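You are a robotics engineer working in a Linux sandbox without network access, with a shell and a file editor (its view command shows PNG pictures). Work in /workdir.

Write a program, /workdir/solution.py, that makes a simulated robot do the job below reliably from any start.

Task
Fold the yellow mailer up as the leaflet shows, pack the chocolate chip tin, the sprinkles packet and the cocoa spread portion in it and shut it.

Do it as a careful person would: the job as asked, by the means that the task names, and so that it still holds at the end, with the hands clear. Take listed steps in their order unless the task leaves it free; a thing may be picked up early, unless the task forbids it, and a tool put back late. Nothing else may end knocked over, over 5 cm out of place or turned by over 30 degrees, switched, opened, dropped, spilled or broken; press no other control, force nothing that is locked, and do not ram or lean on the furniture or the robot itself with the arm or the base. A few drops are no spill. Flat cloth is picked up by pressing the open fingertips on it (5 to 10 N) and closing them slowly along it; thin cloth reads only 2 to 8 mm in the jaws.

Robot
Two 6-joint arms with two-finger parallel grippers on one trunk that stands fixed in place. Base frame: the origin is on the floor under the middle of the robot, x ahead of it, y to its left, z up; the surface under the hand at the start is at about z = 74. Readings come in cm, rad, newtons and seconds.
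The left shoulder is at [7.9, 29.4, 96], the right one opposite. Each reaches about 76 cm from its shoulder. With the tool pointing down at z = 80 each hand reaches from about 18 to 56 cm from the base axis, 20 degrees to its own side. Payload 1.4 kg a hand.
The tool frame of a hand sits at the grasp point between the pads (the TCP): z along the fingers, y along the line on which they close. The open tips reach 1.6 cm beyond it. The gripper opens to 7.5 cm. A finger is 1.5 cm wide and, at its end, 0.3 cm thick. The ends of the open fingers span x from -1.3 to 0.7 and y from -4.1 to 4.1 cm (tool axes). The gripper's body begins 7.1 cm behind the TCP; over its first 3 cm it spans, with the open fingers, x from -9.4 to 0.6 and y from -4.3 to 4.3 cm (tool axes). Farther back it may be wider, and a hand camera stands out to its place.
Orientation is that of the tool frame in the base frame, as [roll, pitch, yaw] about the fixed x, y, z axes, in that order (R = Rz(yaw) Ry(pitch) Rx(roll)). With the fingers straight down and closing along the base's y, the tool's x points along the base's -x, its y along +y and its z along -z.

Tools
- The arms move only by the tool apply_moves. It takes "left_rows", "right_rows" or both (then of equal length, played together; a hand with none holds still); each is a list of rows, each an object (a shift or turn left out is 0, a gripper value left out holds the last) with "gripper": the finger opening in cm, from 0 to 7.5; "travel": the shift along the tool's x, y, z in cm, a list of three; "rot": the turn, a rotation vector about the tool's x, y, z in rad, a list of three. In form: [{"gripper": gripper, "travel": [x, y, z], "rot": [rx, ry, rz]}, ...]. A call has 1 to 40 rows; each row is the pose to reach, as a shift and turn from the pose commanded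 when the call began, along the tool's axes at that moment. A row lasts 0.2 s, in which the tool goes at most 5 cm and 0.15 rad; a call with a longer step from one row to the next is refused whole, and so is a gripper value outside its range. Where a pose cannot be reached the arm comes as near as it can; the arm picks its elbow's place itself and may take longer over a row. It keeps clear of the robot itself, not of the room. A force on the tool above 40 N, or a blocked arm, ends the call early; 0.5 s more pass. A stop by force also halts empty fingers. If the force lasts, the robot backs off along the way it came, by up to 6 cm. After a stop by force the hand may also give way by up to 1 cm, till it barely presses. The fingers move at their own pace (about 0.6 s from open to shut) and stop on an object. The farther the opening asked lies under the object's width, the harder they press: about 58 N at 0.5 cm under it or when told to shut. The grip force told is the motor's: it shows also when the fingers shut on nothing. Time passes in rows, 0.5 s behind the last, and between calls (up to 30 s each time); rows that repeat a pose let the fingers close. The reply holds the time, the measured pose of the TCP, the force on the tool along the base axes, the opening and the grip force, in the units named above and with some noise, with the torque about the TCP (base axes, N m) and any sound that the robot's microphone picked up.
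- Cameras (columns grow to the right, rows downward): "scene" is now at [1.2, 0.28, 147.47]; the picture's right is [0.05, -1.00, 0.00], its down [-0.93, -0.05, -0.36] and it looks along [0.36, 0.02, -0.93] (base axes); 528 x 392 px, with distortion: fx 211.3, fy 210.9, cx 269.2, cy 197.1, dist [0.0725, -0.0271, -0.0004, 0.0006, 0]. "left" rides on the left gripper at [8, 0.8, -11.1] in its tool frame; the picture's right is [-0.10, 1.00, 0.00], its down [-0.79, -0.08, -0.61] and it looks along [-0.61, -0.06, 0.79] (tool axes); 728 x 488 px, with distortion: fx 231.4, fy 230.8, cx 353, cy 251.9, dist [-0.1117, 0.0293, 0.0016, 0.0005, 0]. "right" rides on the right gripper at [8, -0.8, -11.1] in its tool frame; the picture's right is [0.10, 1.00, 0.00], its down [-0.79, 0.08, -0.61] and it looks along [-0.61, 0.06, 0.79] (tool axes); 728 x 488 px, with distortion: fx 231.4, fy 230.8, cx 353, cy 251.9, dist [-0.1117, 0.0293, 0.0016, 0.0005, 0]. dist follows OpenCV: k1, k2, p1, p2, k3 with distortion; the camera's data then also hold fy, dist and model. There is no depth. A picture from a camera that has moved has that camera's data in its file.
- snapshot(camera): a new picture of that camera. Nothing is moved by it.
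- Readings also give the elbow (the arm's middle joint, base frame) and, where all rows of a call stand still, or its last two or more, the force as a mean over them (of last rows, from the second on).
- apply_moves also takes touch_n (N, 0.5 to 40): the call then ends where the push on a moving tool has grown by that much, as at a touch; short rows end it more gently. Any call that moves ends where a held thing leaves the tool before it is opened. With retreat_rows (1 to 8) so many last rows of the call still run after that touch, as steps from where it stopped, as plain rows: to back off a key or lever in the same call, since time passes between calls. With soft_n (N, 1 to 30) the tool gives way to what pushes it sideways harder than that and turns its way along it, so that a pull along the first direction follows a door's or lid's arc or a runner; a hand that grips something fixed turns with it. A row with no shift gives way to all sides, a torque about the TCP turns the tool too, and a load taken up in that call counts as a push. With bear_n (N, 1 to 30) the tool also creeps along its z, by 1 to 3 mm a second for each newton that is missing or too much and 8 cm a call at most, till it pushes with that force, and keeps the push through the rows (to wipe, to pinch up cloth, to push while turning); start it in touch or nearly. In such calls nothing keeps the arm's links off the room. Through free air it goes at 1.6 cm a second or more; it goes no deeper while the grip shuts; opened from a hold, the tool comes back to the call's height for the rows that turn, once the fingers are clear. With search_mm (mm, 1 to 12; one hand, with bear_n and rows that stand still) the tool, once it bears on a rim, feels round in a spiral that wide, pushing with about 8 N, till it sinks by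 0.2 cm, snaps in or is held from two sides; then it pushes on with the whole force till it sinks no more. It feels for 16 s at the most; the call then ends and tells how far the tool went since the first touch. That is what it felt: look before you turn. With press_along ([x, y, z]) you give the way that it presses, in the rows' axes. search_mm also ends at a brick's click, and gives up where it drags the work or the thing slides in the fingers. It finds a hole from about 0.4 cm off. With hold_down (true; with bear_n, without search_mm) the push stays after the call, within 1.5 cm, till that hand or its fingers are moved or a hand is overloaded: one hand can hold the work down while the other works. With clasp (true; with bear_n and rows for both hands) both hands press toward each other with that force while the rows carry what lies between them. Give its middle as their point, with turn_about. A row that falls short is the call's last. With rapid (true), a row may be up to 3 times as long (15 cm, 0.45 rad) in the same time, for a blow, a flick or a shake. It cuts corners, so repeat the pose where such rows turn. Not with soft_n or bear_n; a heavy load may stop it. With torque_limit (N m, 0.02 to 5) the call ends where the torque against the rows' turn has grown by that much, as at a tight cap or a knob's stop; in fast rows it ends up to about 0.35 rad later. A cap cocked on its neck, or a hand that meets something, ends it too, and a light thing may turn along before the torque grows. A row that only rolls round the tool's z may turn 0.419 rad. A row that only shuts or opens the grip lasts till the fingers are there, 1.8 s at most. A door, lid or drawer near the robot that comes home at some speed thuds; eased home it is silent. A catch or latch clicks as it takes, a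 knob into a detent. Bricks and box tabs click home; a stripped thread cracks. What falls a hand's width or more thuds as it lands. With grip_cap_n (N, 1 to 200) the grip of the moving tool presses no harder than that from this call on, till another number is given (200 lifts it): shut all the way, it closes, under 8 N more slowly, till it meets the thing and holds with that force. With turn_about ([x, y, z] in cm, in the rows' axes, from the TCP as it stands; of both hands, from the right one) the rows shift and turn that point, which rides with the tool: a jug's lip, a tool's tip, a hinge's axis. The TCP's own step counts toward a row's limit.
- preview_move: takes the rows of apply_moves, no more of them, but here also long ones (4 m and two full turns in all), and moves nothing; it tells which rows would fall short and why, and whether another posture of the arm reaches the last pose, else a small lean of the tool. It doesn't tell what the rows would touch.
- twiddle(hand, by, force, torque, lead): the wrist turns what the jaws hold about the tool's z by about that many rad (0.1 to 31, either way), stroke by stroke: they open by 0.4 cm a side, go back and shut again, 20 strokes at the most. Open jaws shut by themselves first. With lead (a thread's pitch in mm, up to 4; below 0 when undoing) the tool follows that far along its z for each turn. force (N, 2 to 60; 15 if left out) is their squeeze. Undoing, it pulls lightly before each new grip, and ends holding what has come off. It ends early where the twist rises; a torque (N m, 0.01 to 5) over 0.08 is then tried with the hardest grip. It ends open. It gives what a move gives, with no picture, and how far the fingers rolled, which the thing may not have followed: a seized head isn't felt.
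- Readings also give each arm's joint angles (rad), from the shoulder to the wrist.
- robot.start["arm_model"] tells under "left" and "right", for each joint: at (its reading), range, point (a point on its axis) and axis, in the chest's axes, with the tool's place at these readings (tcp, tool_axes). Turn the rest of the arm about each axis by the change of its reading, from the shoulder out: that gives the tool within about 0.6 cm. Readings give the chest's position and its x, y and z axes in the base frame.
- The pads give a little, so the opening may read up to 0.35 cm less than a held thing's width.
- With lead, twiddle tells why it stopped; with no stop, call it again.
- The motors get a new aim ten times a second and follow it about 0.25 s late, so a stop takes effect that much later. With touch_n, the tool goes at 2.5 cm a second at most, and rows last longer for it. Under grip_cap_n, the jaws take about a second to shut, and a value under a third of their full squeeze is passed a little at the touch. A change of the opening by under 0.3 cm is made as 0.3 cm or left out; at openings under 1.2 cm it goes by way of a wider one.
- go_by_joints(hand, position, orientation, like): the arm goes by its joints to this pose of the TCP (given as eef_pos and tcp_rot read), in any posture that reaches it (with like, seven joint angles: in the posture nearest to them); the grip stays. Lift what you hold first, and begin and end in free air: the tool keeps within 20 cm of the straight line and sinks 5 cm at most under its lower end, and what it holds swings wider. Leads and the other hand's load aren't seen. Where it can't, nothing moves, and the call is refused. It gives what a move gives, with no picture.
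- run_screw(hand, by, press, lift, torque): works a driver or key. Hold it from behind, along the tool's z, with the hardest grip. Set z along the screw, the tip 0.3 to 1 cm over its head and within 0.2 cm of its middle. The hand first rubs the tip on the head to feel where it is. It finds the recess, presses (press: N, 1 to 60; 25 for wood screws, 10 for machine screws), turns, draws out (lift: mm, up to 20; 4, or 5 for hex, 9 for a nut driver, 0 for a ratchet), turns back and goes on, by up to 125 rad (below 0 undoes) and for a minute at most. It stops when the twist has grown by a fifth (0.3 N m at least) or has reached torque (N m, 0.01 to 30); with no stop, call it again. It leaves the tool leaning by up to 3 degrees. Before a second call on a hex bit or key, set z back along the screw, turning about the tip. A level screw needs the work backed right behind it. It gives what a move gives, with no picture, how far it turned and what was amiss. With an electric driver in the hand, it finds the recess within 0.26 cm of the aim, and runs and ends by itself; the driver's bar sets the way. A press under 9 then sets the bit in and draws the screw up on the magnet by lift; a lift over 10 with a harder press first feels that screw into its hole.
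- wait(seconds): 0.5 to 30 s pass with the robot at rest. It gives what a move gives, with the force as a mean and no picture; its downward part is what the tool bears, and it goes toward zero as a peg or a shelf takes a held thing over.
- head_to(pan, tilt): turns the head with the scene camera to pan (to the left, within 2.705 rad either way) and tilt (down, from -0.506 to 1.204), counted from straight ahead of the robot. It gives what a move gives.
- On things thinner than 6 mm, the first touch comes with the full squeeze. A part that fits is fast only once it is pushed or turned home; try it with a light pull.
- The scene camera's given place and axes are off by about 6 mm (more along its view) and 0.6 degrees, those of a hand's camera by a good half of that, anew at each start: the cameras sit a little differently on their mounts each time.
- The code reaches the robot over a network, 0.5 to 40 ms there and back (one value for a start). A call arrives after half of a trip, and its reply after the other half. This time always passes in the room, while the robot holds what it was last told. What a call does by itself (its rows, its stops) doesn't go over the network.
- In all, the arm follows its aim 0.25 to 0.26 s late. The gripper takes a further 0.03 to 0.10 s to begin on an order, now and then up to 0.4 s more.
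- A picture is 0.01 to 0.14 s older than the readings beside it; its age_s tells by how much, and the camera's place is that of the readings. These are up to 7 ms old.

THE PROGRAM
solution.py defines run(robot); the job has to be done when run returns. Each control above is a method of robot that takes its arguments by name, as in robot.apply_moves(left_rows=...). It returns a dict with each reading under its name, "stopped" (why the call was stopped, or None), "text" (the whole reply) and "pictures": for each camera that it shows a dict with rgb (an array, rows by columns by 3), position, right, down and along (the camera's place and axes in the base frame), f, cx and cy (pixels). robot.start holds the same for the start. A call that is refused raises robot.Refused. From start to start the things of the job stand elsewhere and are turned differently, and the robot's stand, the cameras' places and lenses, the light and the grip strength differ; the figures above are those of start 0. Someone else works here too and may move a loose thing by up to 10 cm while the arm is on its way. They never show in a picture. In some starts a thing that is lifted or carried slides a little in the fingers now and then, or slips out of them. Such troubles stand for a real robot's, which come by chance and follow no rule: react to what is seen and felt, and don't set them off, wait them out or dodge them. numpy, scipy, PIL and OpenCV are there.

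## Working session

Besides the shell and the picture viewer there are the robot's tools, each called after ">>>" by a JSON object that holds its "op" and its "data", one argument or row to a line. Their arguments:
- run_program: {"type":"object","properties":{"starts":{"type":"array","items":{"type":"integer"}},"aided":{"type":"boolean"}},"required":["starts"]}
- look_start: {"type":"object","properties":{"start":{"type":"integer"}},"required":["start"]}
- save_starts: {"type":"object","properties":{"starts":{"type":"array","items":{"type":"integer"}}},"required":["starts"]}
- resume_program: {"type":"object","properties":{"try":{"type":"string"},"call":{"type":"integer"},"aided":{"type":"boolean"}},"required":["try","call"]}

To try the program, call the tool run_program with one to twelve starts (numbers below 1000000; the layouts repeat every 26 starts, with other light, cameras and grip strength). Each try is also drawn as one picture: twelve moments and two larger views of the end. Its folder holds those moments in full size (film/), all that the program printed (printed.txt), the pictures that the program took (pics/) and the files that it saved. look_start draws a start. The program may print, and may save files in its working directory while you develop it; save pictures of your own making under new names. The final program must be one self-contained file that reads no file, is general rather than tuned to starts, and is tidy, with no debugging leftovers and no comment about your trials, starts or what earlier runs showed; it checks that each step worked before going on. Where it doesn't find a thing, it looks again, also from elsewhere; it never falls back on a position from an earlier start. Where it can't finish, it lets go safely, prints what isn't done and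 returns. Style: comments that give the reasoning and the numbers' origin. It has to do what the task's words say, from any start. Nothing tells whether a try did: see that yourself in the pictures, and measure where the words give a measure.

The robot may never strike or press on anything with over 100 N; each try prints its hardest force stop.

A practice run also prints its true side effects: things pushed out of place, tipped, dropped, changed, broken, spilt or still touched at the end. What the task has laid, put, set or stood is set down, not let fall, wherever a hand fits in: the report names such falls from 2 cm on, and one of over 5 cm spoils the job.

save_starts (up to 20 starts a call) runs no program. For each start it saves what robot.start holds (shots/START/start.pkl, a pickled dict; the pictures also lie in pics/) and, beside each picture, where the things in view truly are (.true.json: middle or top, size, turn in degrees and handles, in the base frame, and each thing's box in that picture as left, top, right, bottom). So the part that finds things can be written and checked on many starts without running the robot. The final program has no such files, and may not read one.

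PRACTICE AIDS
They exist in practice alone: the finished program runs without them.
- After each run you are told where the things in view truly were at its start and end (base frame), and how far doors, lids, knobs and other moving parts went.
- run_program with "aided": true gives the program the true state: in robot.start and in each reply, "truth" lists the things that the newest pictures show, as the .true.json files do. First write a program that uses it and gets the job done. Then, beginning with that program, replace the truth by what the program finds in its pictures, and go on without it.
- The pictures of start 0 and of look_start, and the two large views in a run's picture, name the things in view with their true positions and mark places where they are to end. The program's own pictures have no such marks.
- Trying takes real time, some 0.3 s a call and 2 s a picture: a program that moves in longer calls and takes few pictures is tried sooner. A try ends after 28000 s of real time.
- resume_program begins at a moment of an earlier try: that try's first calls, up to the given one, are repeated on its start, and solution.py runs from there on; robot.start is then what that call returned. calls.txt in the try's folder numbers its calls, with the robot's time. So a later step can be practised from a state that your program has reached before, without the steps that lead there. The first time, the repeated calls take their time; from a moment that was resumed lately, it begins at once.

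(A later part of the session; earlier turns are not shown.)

View /workdir/runs/003_start4/pics/000_scene.png

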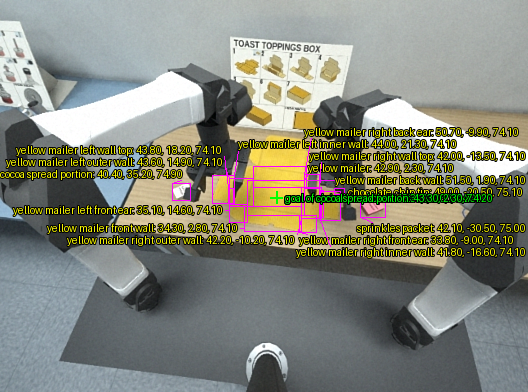

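```bash
cd /workdir; cat > solution.py <<'EOF'
import numpy as np, json, time
from scipy.spatial.transform import Rotation as Rot
from PIL import Image
np.set_printoptions(precision=2,suppress=True,linewidth=200)
def pose(r,h): return np.array(r[h+'_eef_pos'],float), Rot.from_euler('xyz',r[h+'_tcp_rot']).as_matrix()
class B:
    def __init__(s,robot):
        s.r=robot; s.last=robot.start
        s.cmd={h:pose(robot.start,h) for h in('left','right')}
    def go(s,tg,step=3.0,grip=None,hold=0,**kw):
        n=1
        for h,(p,R) in tg.items():
            p0,R0=s.cmd[h]
            n=max(n,int(np.ceil(np.linalg.norm(p-p0)/step)),int(np.ceil(Rot.from_matrix(R0.T@R).magnitude()/0.12)))
        rows={}
        for h,(p,R) in tg.items():
            p0,R0=s.cmd[h]; d=R0.T@(p-p0); w=Rot.from_matrix(R0.T@R).as_rotvec()
            rows[h+'_rows']=[dict(travel=list(d*min(1,(i+1)/n)),rot=list(w*min(1,(i+1)/n)),**({} if grip is None else {'gripper':grip})) for i in range(n+hold)]
        t0=time.time()
        r=s.r.apply_moves(**rows,**kw); s.last=r
        for h in tg:
            s.cmd[h]=tg[h]
            p,R=pose(r,h)
            print(h,'t',r['t'],'cmd',tg[h][0],'err',p-tg[h][0],np.degrees(Rot.from_matrix(R@tg[h][1].T).as_rotvec()),'F',r[h+'_wrist_force'],'stop',r['stopped'],'wall',round(time.time()-t0,1), list(r['pictures'].keys()))
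        return r
D=np.diag([-1.,1,-1])
def Rz(a): return Rot.from_euler('z',a,degrees=True).as_matrix()
def Ry(a): return Rot.from_euler('y',a,degrees=True).as_matrix()
def run(robot):
    b=B(robot)
    print(json.dumps(robot.start.get('truth')))
    A=np.array
    r=b.go({'left':(A([35,35,100.]),D),'right':(A([35,-35,100.]),D)})
    print(r['text']); print([k for k in r])
    r=robot.snapshot(camera='scene'); print(r['text']); print(json.dumps(r.get('truth')))
    r=b.go({'left':(A([60,15,104.]),Ry(-80)@D)})
    robot.snapshot(camera='left')
    r=b.go({'left':(A([70,15,116.]),Ry(-90)@D)})
    robot.snapshot(camera='left')
    r=b.go({'left':(A([70,0,116.]),Rz(-20)@Ry(-90)@D)})
    robot.snapshot(camera='left')
    r=b.go({'left':(A([70,5,106.]),Rz(-20)@Ry(-90)@D)})
    robot.snapshot(camera='left')
    r=b.go({'left':(A([42,5,95.]),Ry(20)@D)})
    robot.snapshot(camera='left')
    robot.snapshot(camera='scene')
    r=b.go({'left':(A([42,5,85.]),D)},grip=0)
    robot.snapshot(camera='left')
    r=b.go({'right':(A([42,-12,85.]),Rz(90)@Ry(-50)@D)},grip=7.5)
    robot.snapshot(camera='right')
    robot.snapshot(camera='left')
    robot.snapshot(camera='scene')
EOF
```

```text
(no output)
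```

>>> {"op": "run_program", "data": {
  "starts": [4],
  "aided": true
}}

```text
start 4: the program ran to its end; ended at 18 s after 19 calls; force stops 0; side effects: none; picture: runs/004_start4/film.png
truly, at the start (base frame, cm): yellow mailer middle [42.9, 2.3, 74.1], turned -93.0 degrees; chocolate chip tin middle [49.0, -20.5, 75.1], turned -142.0 degrees; yellow mailer inside top [43.3, 2.3, 74.2], turned -93.0 degrees; sprinkles packet middle [42.1, -30.5, 75.0], turned 30.0 degrees; cocoa spread portion middle [40.4, 35.2, 74.9], turned -142.0 degrees; yellow mailer right front ear middle [33.8, -9.0, 74.1], turned to -0.0 degrees (shut 90.0, open 0.0); yellow mailer right wall top middle [42.0, -13.5, 74.1], turned to 0.0 degrees (shut 90.0, open 0.0); yellow mailer right outer wall middle [42.2, -10.2, 74.1], turned to -0.0 degrees (shut 90.0, open 0.0); yellow mailer right inner wall middle [41.8, -16.6, 74.1], turned to 0.0 degrees (shut 90.0, open 0.0); yellow mailer left front ear middle [35.1, 14.6, 74.1], turned to -0.0 degrees (shut 90.0, open 0.0); yellow mailer front wall middle [34.3, 2.8, 74.1], turned to 0.0 degrees (shut 90.0, open 0.0); yellow mailer left outer wall middle [43.6, 14.9, 74.1], turned to -0.0 degrees (shut 90.0, open 0.0); yellow mailer left wall top middle [43.8, 18.2, 74.1], turned to 0.0 degrees (shut 90.0, open 0.0); yellow mailer left inner wall middle [44.0, 21.3, 74.1], turned to 0.0 degrees (shut 90.0, open 0.0); yellow mailer right back ear middle [50.7, -9.9, 74.1], turned to 0.0 degrees (shut 90.0, open 0.0); yellow mailer back wall middle [51.5, 1.9, 74.1], turned to -0.0 degrees (shut 90.0, open 0.0)
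truly, at the end (base frame, cm): yellow mailer middle [42.9, 2.3, 74.1], turned -93.0 degrees; chocolate chip tin middle [49.0, -20.5, 75.1], turned -142.0 degrees; yellow mailer inside top [43.3, 2.3, 74.2], turned -93.0 degrees; sprinkles packet middle [42.1, -30.5, 75.0], turned 30.0 degrees; cocoa spread portion middle [40.4, 35.2, 74.9], turned -142.0 degrees; yellow mailer right wall top middle [42.0, -13.5, 74.1], turned to 0.0 degrees (shut 90.0, open 0.0); yellow mailer right outer wall middle [42.2, -10.2, 74.1], turned to -0.0 degrees (shut 90.0, open 0.0); yellow mailer right inner wall middle [41.8, -16.6, 74.1], turned to 0.0 degrees (shut 90.0, open 0.0); yellow mailer right front ear middle [33.8, -9.0, 74.1], turned to -0.0 degrees (shut 90.0, open 0.0); yellow mailer right back ear middle [50.7, -9.9, 74.1], turned to 0.0 degrees (shut 90.0, open 0.0); yellow mailer lid middle [60.0, 1.4, 74.1], turned to -0.0 degrees (shut 90.0, open 0.0); yellow mailer tuck flap middle [68.1, 0.9, 74.1], turned to -0.0 degrees (shut 90.0, open 0.0); yellow mailer left lid wing middle [60.7, 12.4, 74.1], turned to 0.0 degrees (shut 90.0, open 0.0); yellow mailer front wall middle [34.3, 2.8, 74.1], turned to 0.0 degrees (shut 90.0, open 0.0); yellow mailer back wall middle [51.5, 1.9, 74.1], turned to -0.0 degrees (shut 90.0, open 0.0); yellow mailer right lid wing middle [59.5, -9.6, 74.1], turned to 0.0 degrees (shut 90.0, open 0.0)
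truly, parts that move: yellow mailer right front ear turns from 90 (shut) to 0 (open) degrees: -0 at the start, -0 to -0 on the way, -0 at the end; yellow mailer right wall top turns from 90 (shut) to 0 (open) degrees: 0 at the start, 0 to 0 on the way, 0 at the end; yellow mailer right outer wall turns from 90 (shut) to 0 (open) degrees: -0 at the start, -0 to -0 on the way, -0 at the end; yellow mailer right inner wall turns from 90 (shut) to 0 (open) degrees: 0 at the start, 0 to 0 on the way, 0 at the end; yellow mailer left front ear turns from 90 (shut) to 0 (open) degrees: -0 at the start, -0 to -0 on the way, -0 at the end; yellow mailer front wall turns from 90 (shut) to 0 (open) degrees: 0 at the start, 0 to 0 on the way, 0 at the end; yellow mailer left outer wall turns from 90 (shut) to 0 (open) degrees: -0 at the start, -0 to -0 on the way, -0 at the end; yellow mailer left wall top turns from 90 (shut) to 0 (open) degrees: 0 at the start, 0 to 0 on the way, 0 at the end
ot": [42.0, -13.7, 74.1], "now": 0.0, "shut_open": [90.0, 0.0]}, {"name": "yellow mailer left front ear", "centre": [35.1, 14.6, 74.1], "handles": [[35.6, 16.5, 74.1]], "moves": "turns", "axis": [1.0, -0.06, 0.0], "pivot": [34.8, 12.2, 74.1], "now": -0.0, "shut_open": [90.0, 0.0]}, {"name": "yellow mailer left outer wall", "centre": [43.6, 14.9, 74.1], "moves": "turns", "axis": [1.0, -0.06, 0.0], "pivot": [43.4, 11.9, 74.1], "now": -0.0, "shut_open": [90.0, 0.0]}, {"name": "yellow mailer right wall top", "centre": [42.0, -13.5, 74.1], "moves": "turns", "axis": [-1.0, 0.06, 0.0], "pivot": [42.0, -13.2, 74.1], "now": 0.0, "shut_open": [90.0, 0.0]}, {"name": "yellow mailer right outer wall", "centre": [42.2, -10.2, 74.1], "moves": "turns", "axis": [-1.0, 0.06, 0.0], "pivot": [42.4, -7.2, 74.1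], "now": -0.0, "shut_open": [90.0, 0.0]}, {"name": "yellow mailer right front ear", "centre": [33.8, -9.0, 74.1], "handles": [[34.1, -10.9, 74.1]], "moves": "turns", "axis": [-1.0, 0.06, 0.0], "pivot": [33.7, -6.5, 74.1], "now": -0.0, "shut_open": [90.0, 0.0]}, {"name": "yellow mailer left back ear", "centre": [52.0, 13.7, 74.1], "handles": [[51.7, 15.6, 74.1]], "moves": "turns", "axis": [1.0, -0.06, 0.0], "pivot": [52.1, 11.2, 74.1], "now": 0.0, "shut_open": [90.0, 0.0]}, {"name": "yellow mailer right back ear", "centre": [50.7, -9.9, 74.1], "handles": [[50.2, -11.8, 74.1]], "moves": "turns", "axis": [-1.0, 0.06, 0.0], "pivot": [51.0, -7.5, 74.1], "now": 0.0, "shut_open": [90.0, 0.0]}, {"name": "yellow mailer front wall", "centre": [34.3, 2.8, 74.1], "moves": "turns", "axis": [0.06, 1.0, 0.0], "pivot": [37.3, 2.7, 74.1], "now": 0.0, "shut_open": [90.0, 0.0]}]
left t 5.3 cmd [ 60.  15. 104.] err [-0.06  0.21  0.74] [-0.69 -0.35 -0.23] F [-1.7, 1.4, 0.3] stop None wall 1.2 []
left t 7.1 cmd [ 70.  15. 116.] err [-0.42 -0.08  0.36] [-0.74 -0.53 -0.06] F [-5.7, 0.3, -1.9] stop None wall 0.8 []
left t 8.7 cmd [ 70.   0. 116.] err [-0.02  0.43 -0.09] [-0.38 -0.06  0.75] F [-8.2, 2.9, -4.4] stop None wall 0.7 []
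left t 10.0 cmd [ 70.   5. 106.] err [-0.01 -0.31 -1.1 ] [0.21 1.29 0.17] F [3.8, -0.6, -0.1] stop None wall 0.6 []
left t 12.6 cmd [42.  5. 95.] err [12.92  0.26  5.37] [ -8.59 -50.99  -6.48] F [-0.3, 0.3, -0.4] stop None wall 1.2 []
left t 14.0 cmd [42.  5. 85.] err [20.16 -2.09  8.28] [ -9.23 -49.33  -6.4 ] F [5.3, -3.5, 0.0] stop None wall 0.6 []
right t 17.5 cmd [ 42. -12.  85.] err [-0.34 -0.44  0.04] [-0.49  0.47 -0.84] F [-2.3, -0.3, 0.9] stop None wall 1.5 []
```

```bash
cd /workdir; ls runs/004_start4 runs/004_start4/*/; cut -c1-400 runs/004_start4/printed.txt; cat runs/004_start4/calls.txt | cut -c1-300
```

```text
runs/004_start4:
calls.txt
film
film.png
pics
printed.txt
solution.py

runs/004_start4/film/:
00_0s.png
01_0s.png
02_2s.png
03_2s.png
04_9s.png
05_9s.png
06_13s.png
07_13s.png
08_18s.png
09_18s.png
10_18s.png
11_18s.png

runs/004_start4/pics/:
000_left.json
000_left.png
000_right.json
000_right.png
000_scene.json
000_scene.png
002_scene.json
002_scene.png
004_left.json
004_left.png
006_left.json
006_left.png
009_left.json
009_left.png
011_left.json
011_left.png
013_left.json
013_left.png
014_scene.json
014_scene.png
016_left.json
016_left.png
018_right.json
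018_right.png
019_left.json
019_left.png
020_scene.json
020_scene.png
[{"name": "yellow mailer", "centre": [42.9, 2.3, 74.1], "size": [19.1, 11.2, 0.2], "yaw": -93.0, "tilt": 0, "foot_top_z": [74.0, 74.2]}, {"name": "chocolate chip tin", "centre": [49.0, -20.5, 75.1], "size": [5.0, 5.0, 2.2], "yaw": -142.0, "tilt": 0, "foot_top_z": [74.0, 76.2]}, {"name": "yellow mailer inside", "top": [43.3, 2.3, 74.2], "size": [15.2, 8.6], "yaw": -93.0}, {"name": "sprinkles packet
left t 2.4 cmd [ 35.  35. 100.] err [-0.08 -0.19  0.1 ] [ 0.66 -0.29 -0.09] F [-1.8, 0.4, -1.2] stop None wall 1.0 []
right t 2.4 cmd [ 35. -35. 100.] err [-0.14  0.25 -0.13] [-0.49 -0.17  0.03] F [-3.4, 1.0, -2.1] stop None wall 1.0 []
t: 2.4
left_eef_pos: [34.92, 34.81, 100.1]
left_tcp_rot: [3.13, 0.005, 3.14]
left_wrist_force: [-1.8, 0.4, -1.2]
left_moment: [0.05, 0.0, 0.01]
left_width: 7.5
left_grasp_force: 0.0
left_joint angles: [-0.138, 0.244, 0.0, 1.464, 1.424, 1.583, -0.138]
left_elbow: [14.32, 31.1, 121.6]
right_eef_pos: [34.86, -34.75, 99.87]
right_tcp_rot: [-3.133, 0.003, -3.141]
right_wrist_force: [-3.4, 1.0, -2.1]
right_moment: [-0.06, -0.04, -0.04]
right_width: 7.5
right_grasp_force: 0.0
right_joint angles: [-0.138, 0.243, 0.0, 1.477, 1.417, 1.578, -0.138]
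right_elbow: [14.3, -31.09, 121.59]
left joints allow a turn about the tool's z of: [1.92, -2.269]
right joints allow a turn about the tool's z of: [2.269, -1.92]
chest position: [-0.0, -0.0, 95.99]
chest axes: [[1.0, 0.0, 0.0], [0.0, 1.0, 0.0], [0.0, 0.0, 1.0]]
head pan, tilt: [0.105, 1.066]
['stopped', 'text', 't', 'left_eef_pos', 'left_tcp_rot', 'left_wrist_force', 'left_moment', 'left_width', 'left_grasp_force', 'left_joint angles', 'left_elbow', 'right_eef_pos', 'right_tcp_rot', 'right_wrist_force', 'right_moment', 'right_width', 'right_grasp_force', 'right_joint angles', 'right_elbow', "left joints allow a turn about the tool's z of", "right joints allow a turn about the tool's z
taken
[{"name": "yellow mailer", "centre": [42.9, 2.3, 74.1], "size": [19.1, 11.2, 0.2], "yaw": -93.0, "tilt": 0, "foot_top_z": [74.0, 74.2]}, {"name": "chocolate chip tin", "centre": [49.0, -20.5, 75.1], "size": [5.0, 5.0, 2.2], "yaw": -142.0, "tilt": 0, "foot_top_z": [74.0, 76.2]}, {"name": "yellow mailer inside", "top": [43.3, 2.3, 74.2], "size": [15.2, 8.6], "yaw": -93.0}, {"name": "sprinkles packet
left t 5.3 cmd [ 60.  15. 104.] err [-0.06  0.21  0.74] [-0.69 -0.35 -0.23] F [-1.7, 1.4, 0.3] stop None wall 1.2 []
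left t 7.1 cmd [ 70.  15. 116.] err [-0.42 -0.08  0.36] [-0.74 -0.53 -0.06] F [-5.7, 0.3, -1.9] stop None wall 0.8 []
left t 8.7 cmd [ 70.   0. 116.] err [-0.02  0.43 -0.09] [-0.38 -0.06  0.75] F [-8.2, 2.9, -4.4] stop None wall 0.7 []
left t 10.0 cmd [ 70.   5. 106.] err [-0.01 -0.31 -1.1 ] [0.21 1.29 0.17] F [3.8, -0.6, -0.1] stop None wall 0.6 []
left t 12.6 cmd [42.  5. 95.] err [12.92  0.26  5.37] [ -8.59 -50.99  -6.48] F [-0.3, 0.3, -0.4] stop None wall 1.2 []
left t 14.0 cmd [42.  5. 85.] err [20.16 -2.09  8.28] [ -9.23 -49.33  -6.4 ] F [5.3, -3.5, 0.0] stop None wall 0.6 []
right t 17.5 cmd [ 42. -12.  85.] err [-0.34 -0.44  0.04] [-0.49  0.47 -0.84] F [-2.3, -0.3, 0.9] stop None wall 1.5 []
1 2.4 s apply_moves
2 2.4 s snapshot
3 5.3 s apply_moves
4 5.3 s snapshot
5 7.1 s apply_moves
6 7.1 s snapshot
7 8.7 s apply_moves
8 8.7 s snapshot
9 10.0 s apply_moves
10 10.0 s snapshot
11 12.6 s apply_moves
12 12.6 s snapshot
13 12.7 s snapshot
14 14.0 s apply_moves
15 14.0 s snapshot
16 17.5 s apply_moves
17 17.6 s snapshot
18 17.6 s snapshot
19 17.6 s snapshot
```

View /workdir/runs/004_start4/film.png

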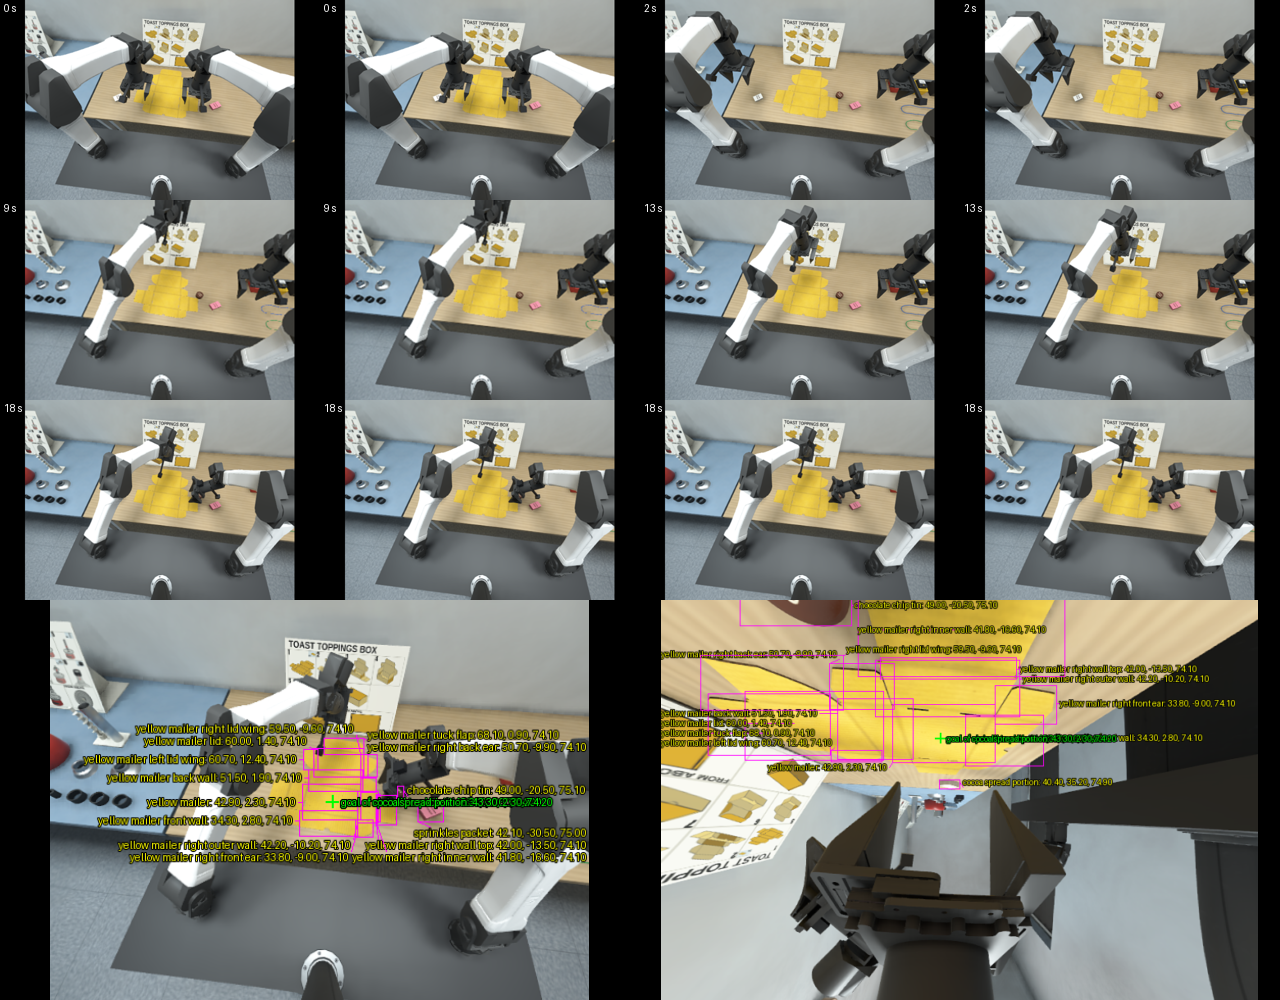

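```bash
cd /workdir; python3 -c "
from PIL import Image
ims=[Image.open(f'runs/004_start4/pics/{s}_left.png').rotate(180) for s in ['004','006','009','011']]
W=Image.new('RGB',(728*2,488*2))
for i,im in enumerate(ims): W.paste(im,((i%2)*728,(i//2)*488))
W.save('v/a.png')"
```

```text
(no output)
```

View /workdir/v/a.png

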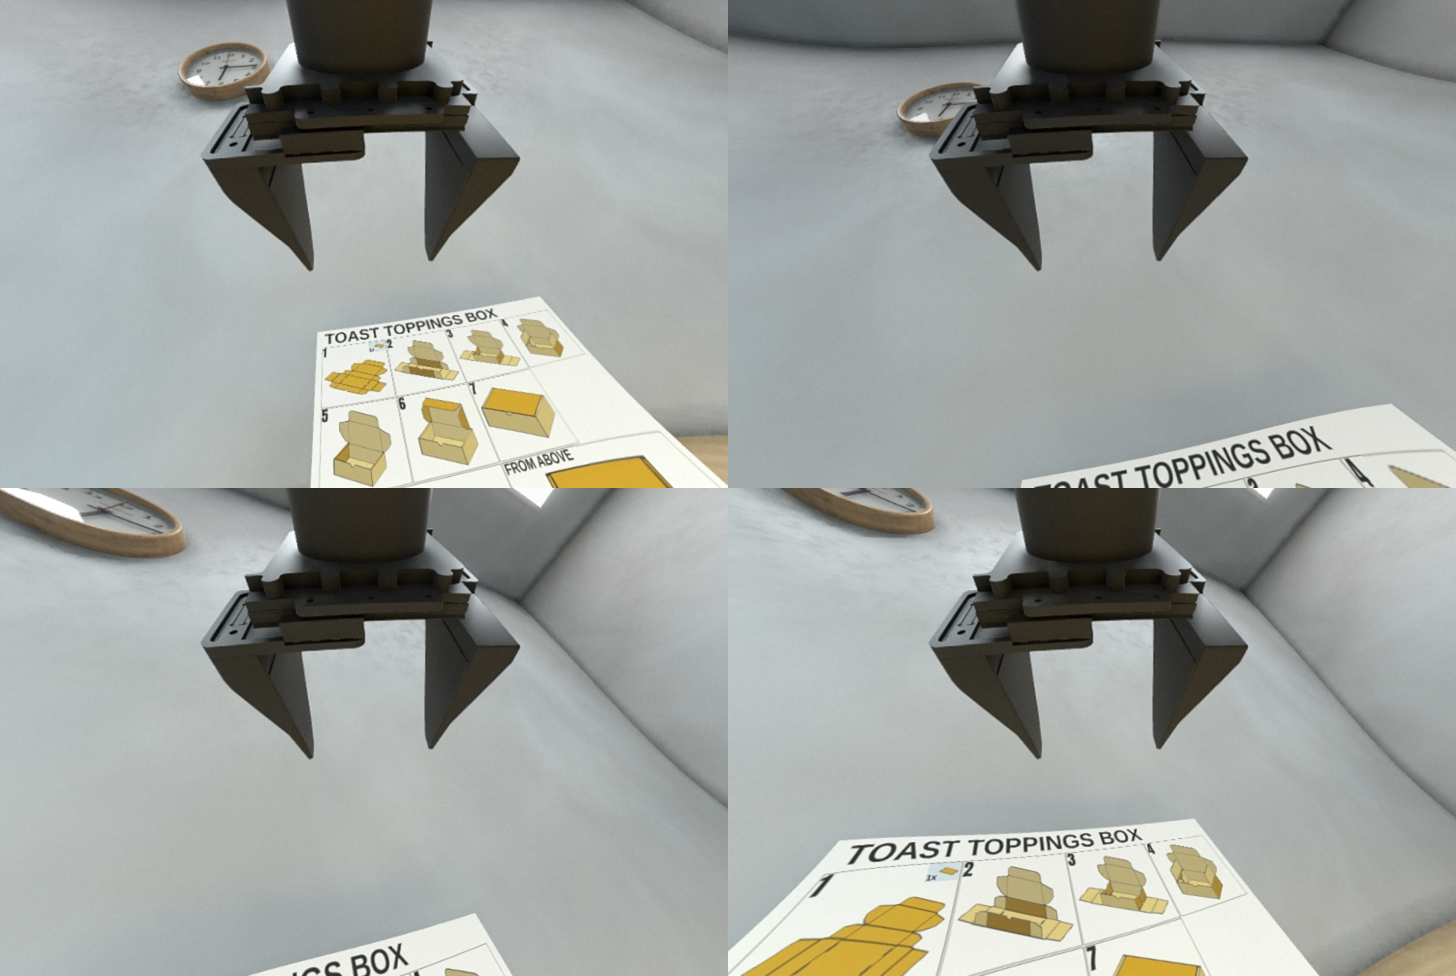

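```bash
cd /workdir; mkdir -p dev; cat > dev/kin.py <<'EOF'
import numpy as np
from scipy.spatial.transform import Rotation as Rot
def rotv(w):
    a=np.linalg.norm(w)
    if a<1e-12: return np.eye(3)
    k=np.asarray(w)/a; K=np.array([[0,-k[2],k[1]],[k[2],0,-k[0]],[-k[1],k[0],0]])
    return np.eye(3)+np.sin(a)*K+(1-np.cos(a))*K@K
def logr(R): return Rot.from_matrix(R).as_rotvec()
class Kin:
    def __init__(s,start,h):
        m=start['arm_model'][h]; use=[0,1,3,4,5,6]
        c=np.array(start['chest position']); A=np.array(start['chest axes']).T
        s.q0=np.array(m['at'])[use]; s.lim=np.array(m['range'])[use]
        s.pt=np.array(m['point'])[use]@A.T+c; s.ax=np.array(m['axis'])[use]@A.T
        s.ax/=np.linalg.norm(s.ax,axis=1)[:,None]
        s.p0=A@m['tcp']+c; s.R0=Rot.from_matrix(A@np.array(m['tool_axes']).T).as_matrix()
    def fk(s,q,full=False):
        R=np.eye(3); t=np.zeros(3); P=[];X=[]
        for i in range(6):
            P.append(R@s.pt[i]+t); X.append(R@s.ax[i])
            Q=rotv(s.ax[i]*(q[i]-s.q0[i])); t=t+R@(s.pt[i]-Q@s.pt[i]); R=R@Q
        p=R@s.p0+t; Rt=R@s.R0
        if full: return p,Rt,np.array(P),np.array(X)
        return p,Rt
    def jac(s,q):
        p,R,P,X=s.fk(q,True)
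        return p,R,np.vstack([np.cross(X,p-P).T,X.T])
    def ik(s,p,R,q,n=60):
        q=np.array(q,float)
        for _ in range(n):
            pp,RR,J=s.jac(q); e=np.r_[p-pp,20*logr(R@RR.T)]; J[3:]*=20
            if np.linalg.norm(e)<1e-3: break
            d=np.linalg.solve(J.T@J+0.5*np.eye(6),J.T@e)
            q=np.clip(q+d*min(1,0.4/max(1e-9,abs(d).max())),s.lim[:,0],s.lim[:,1])
        return q,np.linalg.norm(e)
EOF
cat > dev/t1.py <<'EOF'
import sys; sys.path.insert(0,'dev')
from kin import *; import pickle
np.set_printoptions(precision=3,suppress=True,linewidth=200)
for s in (0,4,19):
  st=pickle.load(open(f'shots/{s}/start.pkl','rb'))
  for h in ('left','right'):
    k=Kin(st,h); q=np.array([0,0,np.pi/2,np.pi/2,np.pi/2,0])
    p,R,P,X=k.fk(q,True); print(s,h,p); 
    if s==0: print(R);print(np.c_[P,X],k.lim)
EOF
python3 dev/t1.py
```

```text
0 left [ 28.076  30.007 104.355]
[[-1. -0.  0.]
 [-0.  1.  0.]
 [-0.  0. -1.]]
[[  5.978  30.002  91.9     0.      0.     -1.   ]
 [  7.981  29.998  95.99   -0.      1.      0.   ]
 [  7.983  29.999 122.391  -0.      1.      0.   ]
 [ 32.479  30.008 128.387  -0.      1.      0.   ]
 [ 36.43   30.014 120.991   1.      0.     -0.   ]
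 [ 32.482  30.015 117.457  -0.     -0.      1.   ]] [[-2.583  3.019]
 [-1.536  2.059]
 [ 0.035  3.054]
 [-1.536  1.536]
 [ 0.035  3.107]
 [-2.059  2.059]]
0 right [ 28.104 -29.991 104.358]
[[-1. -0.  0.]
 [-0.  1.  0.]
 [-0.  0. -1.]]
[[  6.002 -29.998  91.9     0.      0.      1.   ]
 [  7.997 -29.994  95.99   -0.      1.      0.   ]
 [  8.    -30.    122.39   -0.      1.      0.   ]
 [ 32.5   -29.979 128.393  -0.      1.     -0.   ]
 [ 36.456 -29.985 120.995  -1.     -0.     -0.   ]
 [ 32.504 -29.989 117.463   0.      0.     -1.   ]] [[-2.583  3.019]
 [-1.536  2.059]
 [ 0.035  3.054]
 [-1.536  1.536]
 [ 0.035  3.107]
 [-2.059  2.059]]
4 left [ 28.086  30.015 104.36 ]
4 right [ 28.114 -29.986 104.361]
19 left [ 28.079  30.01  104.363]
19 right [ 28.105 -29.989 104.375]
```

```bash
cd /workdir
cat > dev/lib.py <<'EOF'
import json, time, pickle
np.set_printoptions(precision=2,suppress=True,linewidth=200)
A=lambda *a: np.array(a,float)
def pose(r,h): return np.array(r[h+'_eef_pos'],float), Rot.from_euler('xyz',r[h+'_tcp_rot']).as_matrix()
D=np.diag([-1.,1,-1])
def Rz(a): return Rot.from_euler('z',a,degrees=True).as_matrix()
def Ry(a): return Rot.from_euler('y',a,degrees=True).as_matrix()
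def Rx(a): return Rot.from_euler('x',a,degrees=True).as_matrix()
SH={'right front ear':'rfe','left front ear':'lfe','right back ear':'rbe','left back ear':'lbe','front wall':'F','back wall':'B','right outer wall':'ro','left outer wall':'lo','right wall top':'rt','left wall top':'lt','right inner wall':'ri','left inner wall':'li','lid':'lid','tuck flap':'tuck','right lid wing':'rw','left lid wing':'lw'}
def tr(r,all=False):
    o=[]
    for t in r.get('truth') or []:
        n=t['name']
        if n=='yellow mailer': o.insert(0,f"M{t['centre']} y{t['yaw']} t{t['tilt']}")
        elif 'now' in t and n[14:] in SH and (all or abs(t['now'])>0.5): o.append(f"{SH[n[14:]]}={t['now']:.0f}")
    return ' '.join(o)
class B:
    def __init__(s,robot):
        s.r=robot; s.last=robot.start
        s.cmd={h:pose(robot.start,h) for h in('left','right')}
        s.k={h:Kin(robot.start,h) for h in s.cmd} if 'arm_model' in robot.start else None
        s.log=[]; s.n=0
    def q(s,h): return np.array(s.last[h+'_joint angles'])[[0,1,3,4,5,6]]
    def mailer(s,r=None):
        for t in (r or s.last)['truth']:
            if t['name']=='yellow mailer': return np.array(t['centre'])-[0,0,.1],Rz(t['yaw'])
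    def snap(s,c):
        r=s.r.snapshot(camera=c); s.n+=1; print('#',s.n,'snap',c,tr(r))
        s.log.append(dict(n=s.n,snap=c,truth=r.get('truth'),cam={k:v for k,v in r['pictures'][c].items() if k!='rgb'},last={k:v for k,v in s.last.items() if k!='pictures'}))
        if 'truth' in r: s.last['truth']=r['truth']
        return r
    def save(s): pickle.dump(s.log,open('log.pkl','wb'))
    def go(s,left=None,right=None,step=3.0,astep=0.12,hold=0,gl=None,gr=None,quiet=False,**kw):
        "left/right: pose or list of poses (same count)"
        tg={h:(t if isinstance(t,list) else [t]) for h,t in(('left',left),('right',right)) if t is not None}
        g={'left':gl,'right':gr}
        for h in g:
            if g[h] is not None and h not in tg: tg[h]=[s.cmd[h]]
        m=max(len(t) for t in tg.values())
        for h in tg: tg[h]=tg[h]+[tg[h][-1]]*(m-len(tg[h]))
        seq={h:[] for h in tg}; cur=dict(s.cmd)
        for j in range(m):
            n=1
            for h in tg:
                p,R=tg[h][j]; p0,R0=cur[h]
                n=max(n,int(np.ceil(np.linalg.norm(p-p0)/step)),int(np.ceil(np.linalg.norm(logr(R0.T@R))/astep)))
            for h in tg:
                p,R=tg[h][j]; p0,R0=cur[h]; w=logr(R0.T@R)
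                seq[h]+=[(p0+(p-p0)*(i+1)/n,R0@rotv(w*(i+1)/n)) for i in range(n)]; cur[h]=(p,R)
        for h in seq: seq[h]+=[seq[h][-1]]*hold
        N=len(next(iter(seq.values())))
        for a in range(0,N,40):
            rows={}
            for h in seq:
                p0,R0=s.cmd[h]
                rows[h+'_rows']=[dict(travel=list(R0.T@(p-p0)),rot=list(logr(R0.T@R)),**({} if g[h] is None else {'gripper':g[h]})) for p,R in seq[h][a:a+40]]
            r=s.r.apply_moves(**rows,**kw); s.last=r; s.n+=1
            extra=[l for l in r['text'].split('\n') if not l.startswith(('t:','left_','right_','left j','right j','chest','head'))]
            for h in seq:
                s.cmd[h]=seq[h][a:a+40][-1]; p,R=pose(r,h)
                if not quiet: print('#',s.n,h[0],'t',r['t'],'cmd',s.cmd[h][0],'err',p-s.cmd[h][0],np.degrees(logr(R@s.cmd[h][1].T)).round(1),'F',r[h+'_wrist_force'],'w',r[h+'_width'])
            if r['stopped'] or extra: print('   STOP',r['stopped'],extra)
            if tr(r): print('     ',tr(r))
            s.log.append(dict(n=s.n,cmd=dict(s.cmd),r={k:v for k,v in r.items() if k!='pictures'}))
            if r['stopped']:
                for h in seq: s.cmd[h]=pose(r,h)
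                break
        return r
EOF
cat > dev/mk.sh <<'EOF'
#!/bin/sh
cd /workdir; cat dev/kin.py dev/lib.py $1 > solution.py
EOF
chmod +x dev/mk.sh
cat > dev/e2.py <<'EOF'
def run(robot):
    b=B(robot)
    b.go((A(35,35,100.),D),(A(35,-35,100.),D))
    print(robot.preview_move(left_rows=[dict(travel=[0,0,0])]))
    print(robot.preview_move(left_rows=[dict(travel=[0,0,100])]))
    b.go((A(68,8,103.),Rz(-15)@Ry(-45)@D)); b.snap('left')
    b.go((A(70,-4,103.),Rz(-15)@Ry(-45)@D)); b.snap('left')
    b.go((A(46,5,92.),D)); b.snap('left')
    b.go((A(56,5,92.),Ry(-10)@D)); b.snap('left')
    b.go((A(50,5,85.),Ry(10)@D)); b.snap('left')
    b.go((A(42,12,88.),D),gl=0); b.snap('left')
    b.go(right=(A(42,-2,90.),Rz(80)@Ry(-40)@D)); b.snap('right')
    b.go((A(42,12,88.),Rz(60)@D),gl=4); b.snap('right')
    b.go((A(42,12,88.),Rz(-85)@D),gl=0); b.snap('right')
    b.go((A(42,12,88.),Rz(-85)@D),gl=7.5,hold=4); b.snap('right')
    b.save()
EOF
dev/mk.sh dev/e2.py
```

```text
(no output)
```

>>> {"op": "run_program", "data": {
  "starts": [4],
  "aided": true
}}

```text
start 4: the program ran to its end; ended at 25 s after 23 calls; force stops 0; side effects: none; picture: runs/005_start4/film.png
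truly, at the start (base frame, cm): yellow mailer middle [42.9, 2.3, 74.1], turned -93.0 degrees; chocolate chip tin middle [49.0, -20.5, 75.1], turned -142.0 degrees; yellow mailer inside top [43.3, 2.3, 74.2], turned -93.0 degrees; sprinkles packet middle [42.1, -30.5, 75.0], turned 30.0 degrees; cocoa spread portion middle [40.4, 35.2, 74.9], turned -142.0 degrees; yellow mailer right front ear middle [33.8, -9.0, 74.1], turned to -0.0 degrees (shut 90.0, open 0.0); yellow mailer right wall top middle [42.0, -13.5, 74.1], turned to 0.0 degrees (shut 90.0, open 0.0); yellow mailer right outer wall middle [42.2, -10.2, 74.1], turned to -0.0 degrees (shut 90.0, open 0.0); yellow mailer right inner wall middle [41.8, -16.6, 74.1], turned to 0.0 degrees (shut 90.0, open 0.0); yellow mailer left front ear middle [35.1, 14.6, 74.1], turned to -0.0 degrees (shut 90.0, open 0.0); yellow mailer front wall middle [34.3, 2.8, 74.1], turned to 0.0 degrees (shut 90.0, open 0.0); yellow mailer left outer wall middle [43.6, 14.9, 74.1], turned to -0.0 degrees (shut 90.0, open 0.0); yellow mailer left wall top middle [43.8, 18.2, 74.1], turned to 0.0 degrees (shut 90.0, open 0.0); yellow mailer left inner wall middle [44.0, 21.3, 74.1], turned to 0.0 degrees (shut 90.0, open 0.0); yellow mailer right back ear middle [50.7, -9.9, 74.1], turned to 0.0 degrees (shut 90.0, open 0.0); yellow mailer back wall middle [51.5, 1.9, 74.1], turned to -0.0 degrees (shut 90.0, open 0.0)
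truly, at the end (base frame, cm): yellow mailer middle [42.9, 2.3, 74.1], turned -93.0 degrees; chocolate chip tin middle [49.0, -20.5, 75.1], turned -142.0 degrees; yellow mailer inside top [43.3, 2.3, 74.2], turned -93.0 degrees; sprinkles packet middle [42.1, -30.5, 75.0], turned 30.0 degrees; cocoa spread portion middle [40.4, 35.2, 74.9], turned -142.0 degrees; yellow mailer right outer wall middle [42.2, -10.2, 74.1], turned to -0.0 degrees (shut 90.0, open 0.0); yellow mailer front wall middle [34.3, 2.8, 74.1], turned to 0.0 degrees (shut 90.0, open 0.0); yellow mailer right front ear middle [33.8, -9.0, 74.1], turned to -0.0 degrees (shut 90.0, open 0.0); yellow mailer right wall top middle [42.0, -13.5, 74.1], turned to 0.0 degrees (shut 90.0, open 0.0); yellow mailer back wall middle [51.5, 1.9, 74.1], turned to -0.0 degrees (shut 90.0, open 0.0); yellow mailer right back ear middle [50.7, -9.9, 74.1], turned to 0.0 degrees (shut 90.0, open 0.0); yellow mailer right inner wall middle [41.8, -16.6, 74.1], turned to 0.0 degrees (shut 90.0, open 0.0); yellow mailer left outer wall middle [43.6, 14.9, 74.1], turned to -0.0 degrees (shut 90.0, open 0.0); yellow mailer left front ear middle [35.1, 14.6, 74.1], turned to -0.0 degrees (shut 90.0, open 0.0); yellow mailer lid middle [60.0, 1.4, 74.1], turned to -0.0 degrees (shut 90.0, open 0.0); yellow mailer right lid wing middle [59.5, -9.6, 74.1], turned to 0.0 degrees (shut 90.0, open 0.0)
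truly, parts that move: yellow mailer right front ear turns from 90 (shut) to 0 (open) degrees: -0 at the start, -0 to -0 on the way, -0 at the end; yellow mailer right wall top turns from 90 (shut) to 0 (open) degrees: 0 at the start, 0 to 0 on the way, 0 at the end; yellow mailer right outer wall turns from 90 (shut) to 0 (open) degrees: -0 at the start, -0 to -0 on the way, -0 at the end; yellow mailer right inner wall turns from 90 (shut) to 0 (open) degrees: 0 at the start, 0 to 0 on the way, 0 at the end; yellow mailer left front ear turns from 90 (shut) to 0 (open) degrees: -0 at the start, -0 to -0 on the way, -0 at the end; yellow mailer front wall turns from 90 (shut) to 0 (open) degrees: 0 at the start, 0 to 0 on the way, 0 at the end; yellow mailer left outer wall turns from 90 (shut) to 0 (open) degrees: -0 at the start, -0 to -0 on the way, -0 at the end; yellow mailer left wall top turns from 90 (shut) to 0 (open) degrees: 0 at the start, 0 to 0 on the way, 0 at the end
 [50.7, -9.9, 74.1], 'handles': [[50.2, -11.8, 74.1]], 'moves': 'turns', 'axis': [-1.0, 0.06, 0.0], 'pivot': [51.0, -7.5, 74.1], 'now': 0.0, 'shut_open': [90.0, 0.0]}, {'name': 'yellow mailer front wall', 'centre': [34.3, 2.8, 74.1], 'moves': 'turns', 'axis': [0.06, 1.0, 0.0], 'pivot': [37.3, 2.7, 74.1], 'now': 0.0, 'shut_open': [90.0, 0.0]}], 'pictures': {}}
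# 2 l t 5.1 cmd [ 68.   8. 103.] err [-10.22   8.31  -0.6 ] [ 1.5 13.1  4. ] F [-2.8, 1.3, -1.0] w 7.5
   STOP None ["left hand out of reach, approached as far as the arm can: row 11 (row 11: the arm can't take that pose from this posture; short by 2.1 cm and 0.035 rad)"]
      M[42.9, 2.3, 74.1] y-93.0 t0
# 3 snap left M[42.9, 2.3, 74.1] y-93.0 t0
# 4 l t 5.9 cmd [ 70.  -4. 103.] err [-12.28  20.18  -0.71] [ 1.5 13.3  4.3] F [-1.4, -0.3, 0.2] w 7.5
   STOP None ["left hand out of reach, approached as far as the arm can: row 1 (row 1: the arm can't take that pose from this posture; short by 1.9 cm and 0.0 rad)"]
      M[42.9, 2.3, 74.1] y-93.0 t0
# 5 snap left M[42.9, 2.3, 74.1] y-93.0 t0
# 6 l t 8.5 cmd [46.  5. 92.] err [-14.7   18.13   5.04] [ 2.2 13.9  3.6] F [2.6, -2.3, 0.2] w 7.5
      M[42.9, 2.3, 74.1] y-93.0 t0
# 7 snap left M[42.9, 2.3, 74.1] y-93.0 t0
# 8 l t 9.8 cmd [56.  5. 92.] err [-15.66  18.74   3.19] [ 1.4 14.3  4.6] F [-4.1, 1.5, -1.7] w 7.5
      M[42.9, 2.3, 74.1] y-93.0 t0
# 9 snap left M[42.9, 2.3, 74.1] y-93.0 t0
# 10 l t 11.2 cmd [50.  5. 85.] err [-16.45  18.73   5.02] [ 2.  12.6  4.5] F [-0.9, -0.1, 0.6] w 7.5
      M[42.9, 2.3, 74.1] y-93.0 t0
# 11 snap left M[42.9, 2.3, 74.1] y-93.0 t0
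# 12 l t 12.6 cmd [42. 12. 88.] err [-16.13  17.58   6.66] [ 1.6 14.8  4.7] F [2.1, -0.6, -0.2] w 0.0
      M[42.9, 2.3, 74.1] y-93.0 t0
# 13 snap left M[42.9, 2.3, 74.1] y-93.0 t0
# 14 r t 15.8 cmd [42. -2. 90.] err [-0.23 -0.53 -0.03] [-0.6  0.8 -0.8] F [-2.1, -1.2, -0.1] w 7.5
      M[42.9, 2.3, 74.1] y-93.0 t0
# 15 snap right M[42.9, 2.3, 74.1] y-93.0 t0
# 16 l t 18.1 cmd [42. 12. 88.] err [-15.92  17.79   6.65] [ 1.4 13.7  3.5] F [0.8, -0.9, -0.7] w 4.0
      M[42.9, 2.3, 74.1] y-93.0 t0
# 17 snap right M[42.9, 2.3, 74.1] y-93.0 t0
# 18 l t 23.1 cmd [42. 12. 88.] err [-15.87  18.01   6.69] [ 2.4 13.5  5.3] F [1.4, -0.1, 1.0] w 0.0
      M[42.9, 2.3, 74.1] y-93.0 t0
# 19 snap right M[42.9, 2.3, 74.1] y-93.0 t0
# 20 l t 25.1 cmd [42. 12. 88.] err [-15.98  18.05   6.66] [ 2.2 13.8  4.8] F [0.4, 0.7, 0.2] w 7.5
      M[42.9, 2.3, 74.1] y-93.0 t0
# 21 snap right M[42.9, 2.3, 74.1] y-93.0 t0
```

```bash
cd /workdir; head -c 2500 runs/005_start4/printed.txt | cut -c1-500; ls runs/005_start4/pics runs/005_start4; cat > dev/mont.py <<'EOF'
import sys,glob
from PIL import Image
def mont(files,out='v/a.png',cols=2,scale=1.0,rot=True):
    ims=[]
    for f in files:
        im=Image.open(f).convert('RGB')
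        if rot and ('left' in f or 'right' in f): im=im.rotate(180)
        if 'scene' in f: im=im.crop((120,60,420,261)).resize((728,488),Image.LANCZOS)
        ims.append(im.resize((int(728*scale),int(488*scale)),Image.LANCZOS))
    w,h=ims[0].size
    W=Image.new('RGB',(w*cols,h*((len(ims)+cols-1)//cols)))
    for i,im in enumerate(ims): W.paste(im,((i%cols)*w,(i//cols)*h))
    W.save(out)
if __name__=='__main__':
    run=sorted(glob.glob(f'runs/{sys.argv[1]}*'))[0] if sys.argv[1]!='-' else sorted(glob.glob('runs/*'))[-1]
    cols=int(sys.argv[2]); sc=float(sys.argv[3])
    al=[f for f in sorted(glob.glob(run+'/pics/*.png')) if '/000_' not in f]
    fs=[al[int(i)] for i in sys.argv[4:]] if len(sys.argv)>4 else al
    print([f.split('/')[-1] for f in fs]); mont(fs,cols=cols,scale=sc)
EOF
python3 dev/mont.py 005 2 1 0 2 3 4
```

```text
# 1 l t 2.4 cmd [ 35.  35. 100.] err [-0.13 -0.18  0.06] [ 0.7 -0.3 -0.1] F [-2.2, 0.4, -1.3] w 7.5
# 1 r t 2.4 cmd [ 35. -35. 100.] err [-0.19  0.26 -0.15] [-0.5 -0.1  0. ] F [-3.5, 0.9, -2.1] w 7.5
      M[42.9, 2.3, 74.1] y-93.0 t0
{'stopped': None, 'text': 'every row is in reach', 'every row is in reach': '', 'truth': [{'name': 'yellow mailer', 'centre': [42.9, 2.3, 74.1], 'size': [19.1, 11.2, 0.2], 'yaw': -93.0, 'tilt': 0, 'foot_top_z': [74.0, 74.2]}, {'name': 'chocolate chip tin', 'centre': [49.0, -20.5, 75.1], 'size': [5.0, 5.0, 2.2], 'yaw': -142.0, 'tilt': 0, 'foot_top_z': [74.0, 76.2]}, {'name': 'yellow mailer inside', 'top': [43.3, 2.3, 74.2], 'size': [15.2, 8.6], 'yaw': -93.0}, {'name': 'sprinkles packet', 'centre'
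runs/005_start4:
calls.txt
film
film.png
log.pkl
pics
printed.txt
solution.py

runs/005_start4/pics:
000_left.json
000_left.png
000_right.json
000_right.png
000_scene.json
000_scene.png
006_left.json
006_left.png
008_left.json
008_left.png
010_left.json
010_left.png
012_left.json
012_left.png
015_left.json
015_left.png
017_left.json
017_left.png
019_right.json
019_right.png
022_right.json
022_right.png
024_right.json
024_right.png
027_right.json
027_right.png
['006_left.png', '010_left.png', '012_left.png', '015_left.png']
```

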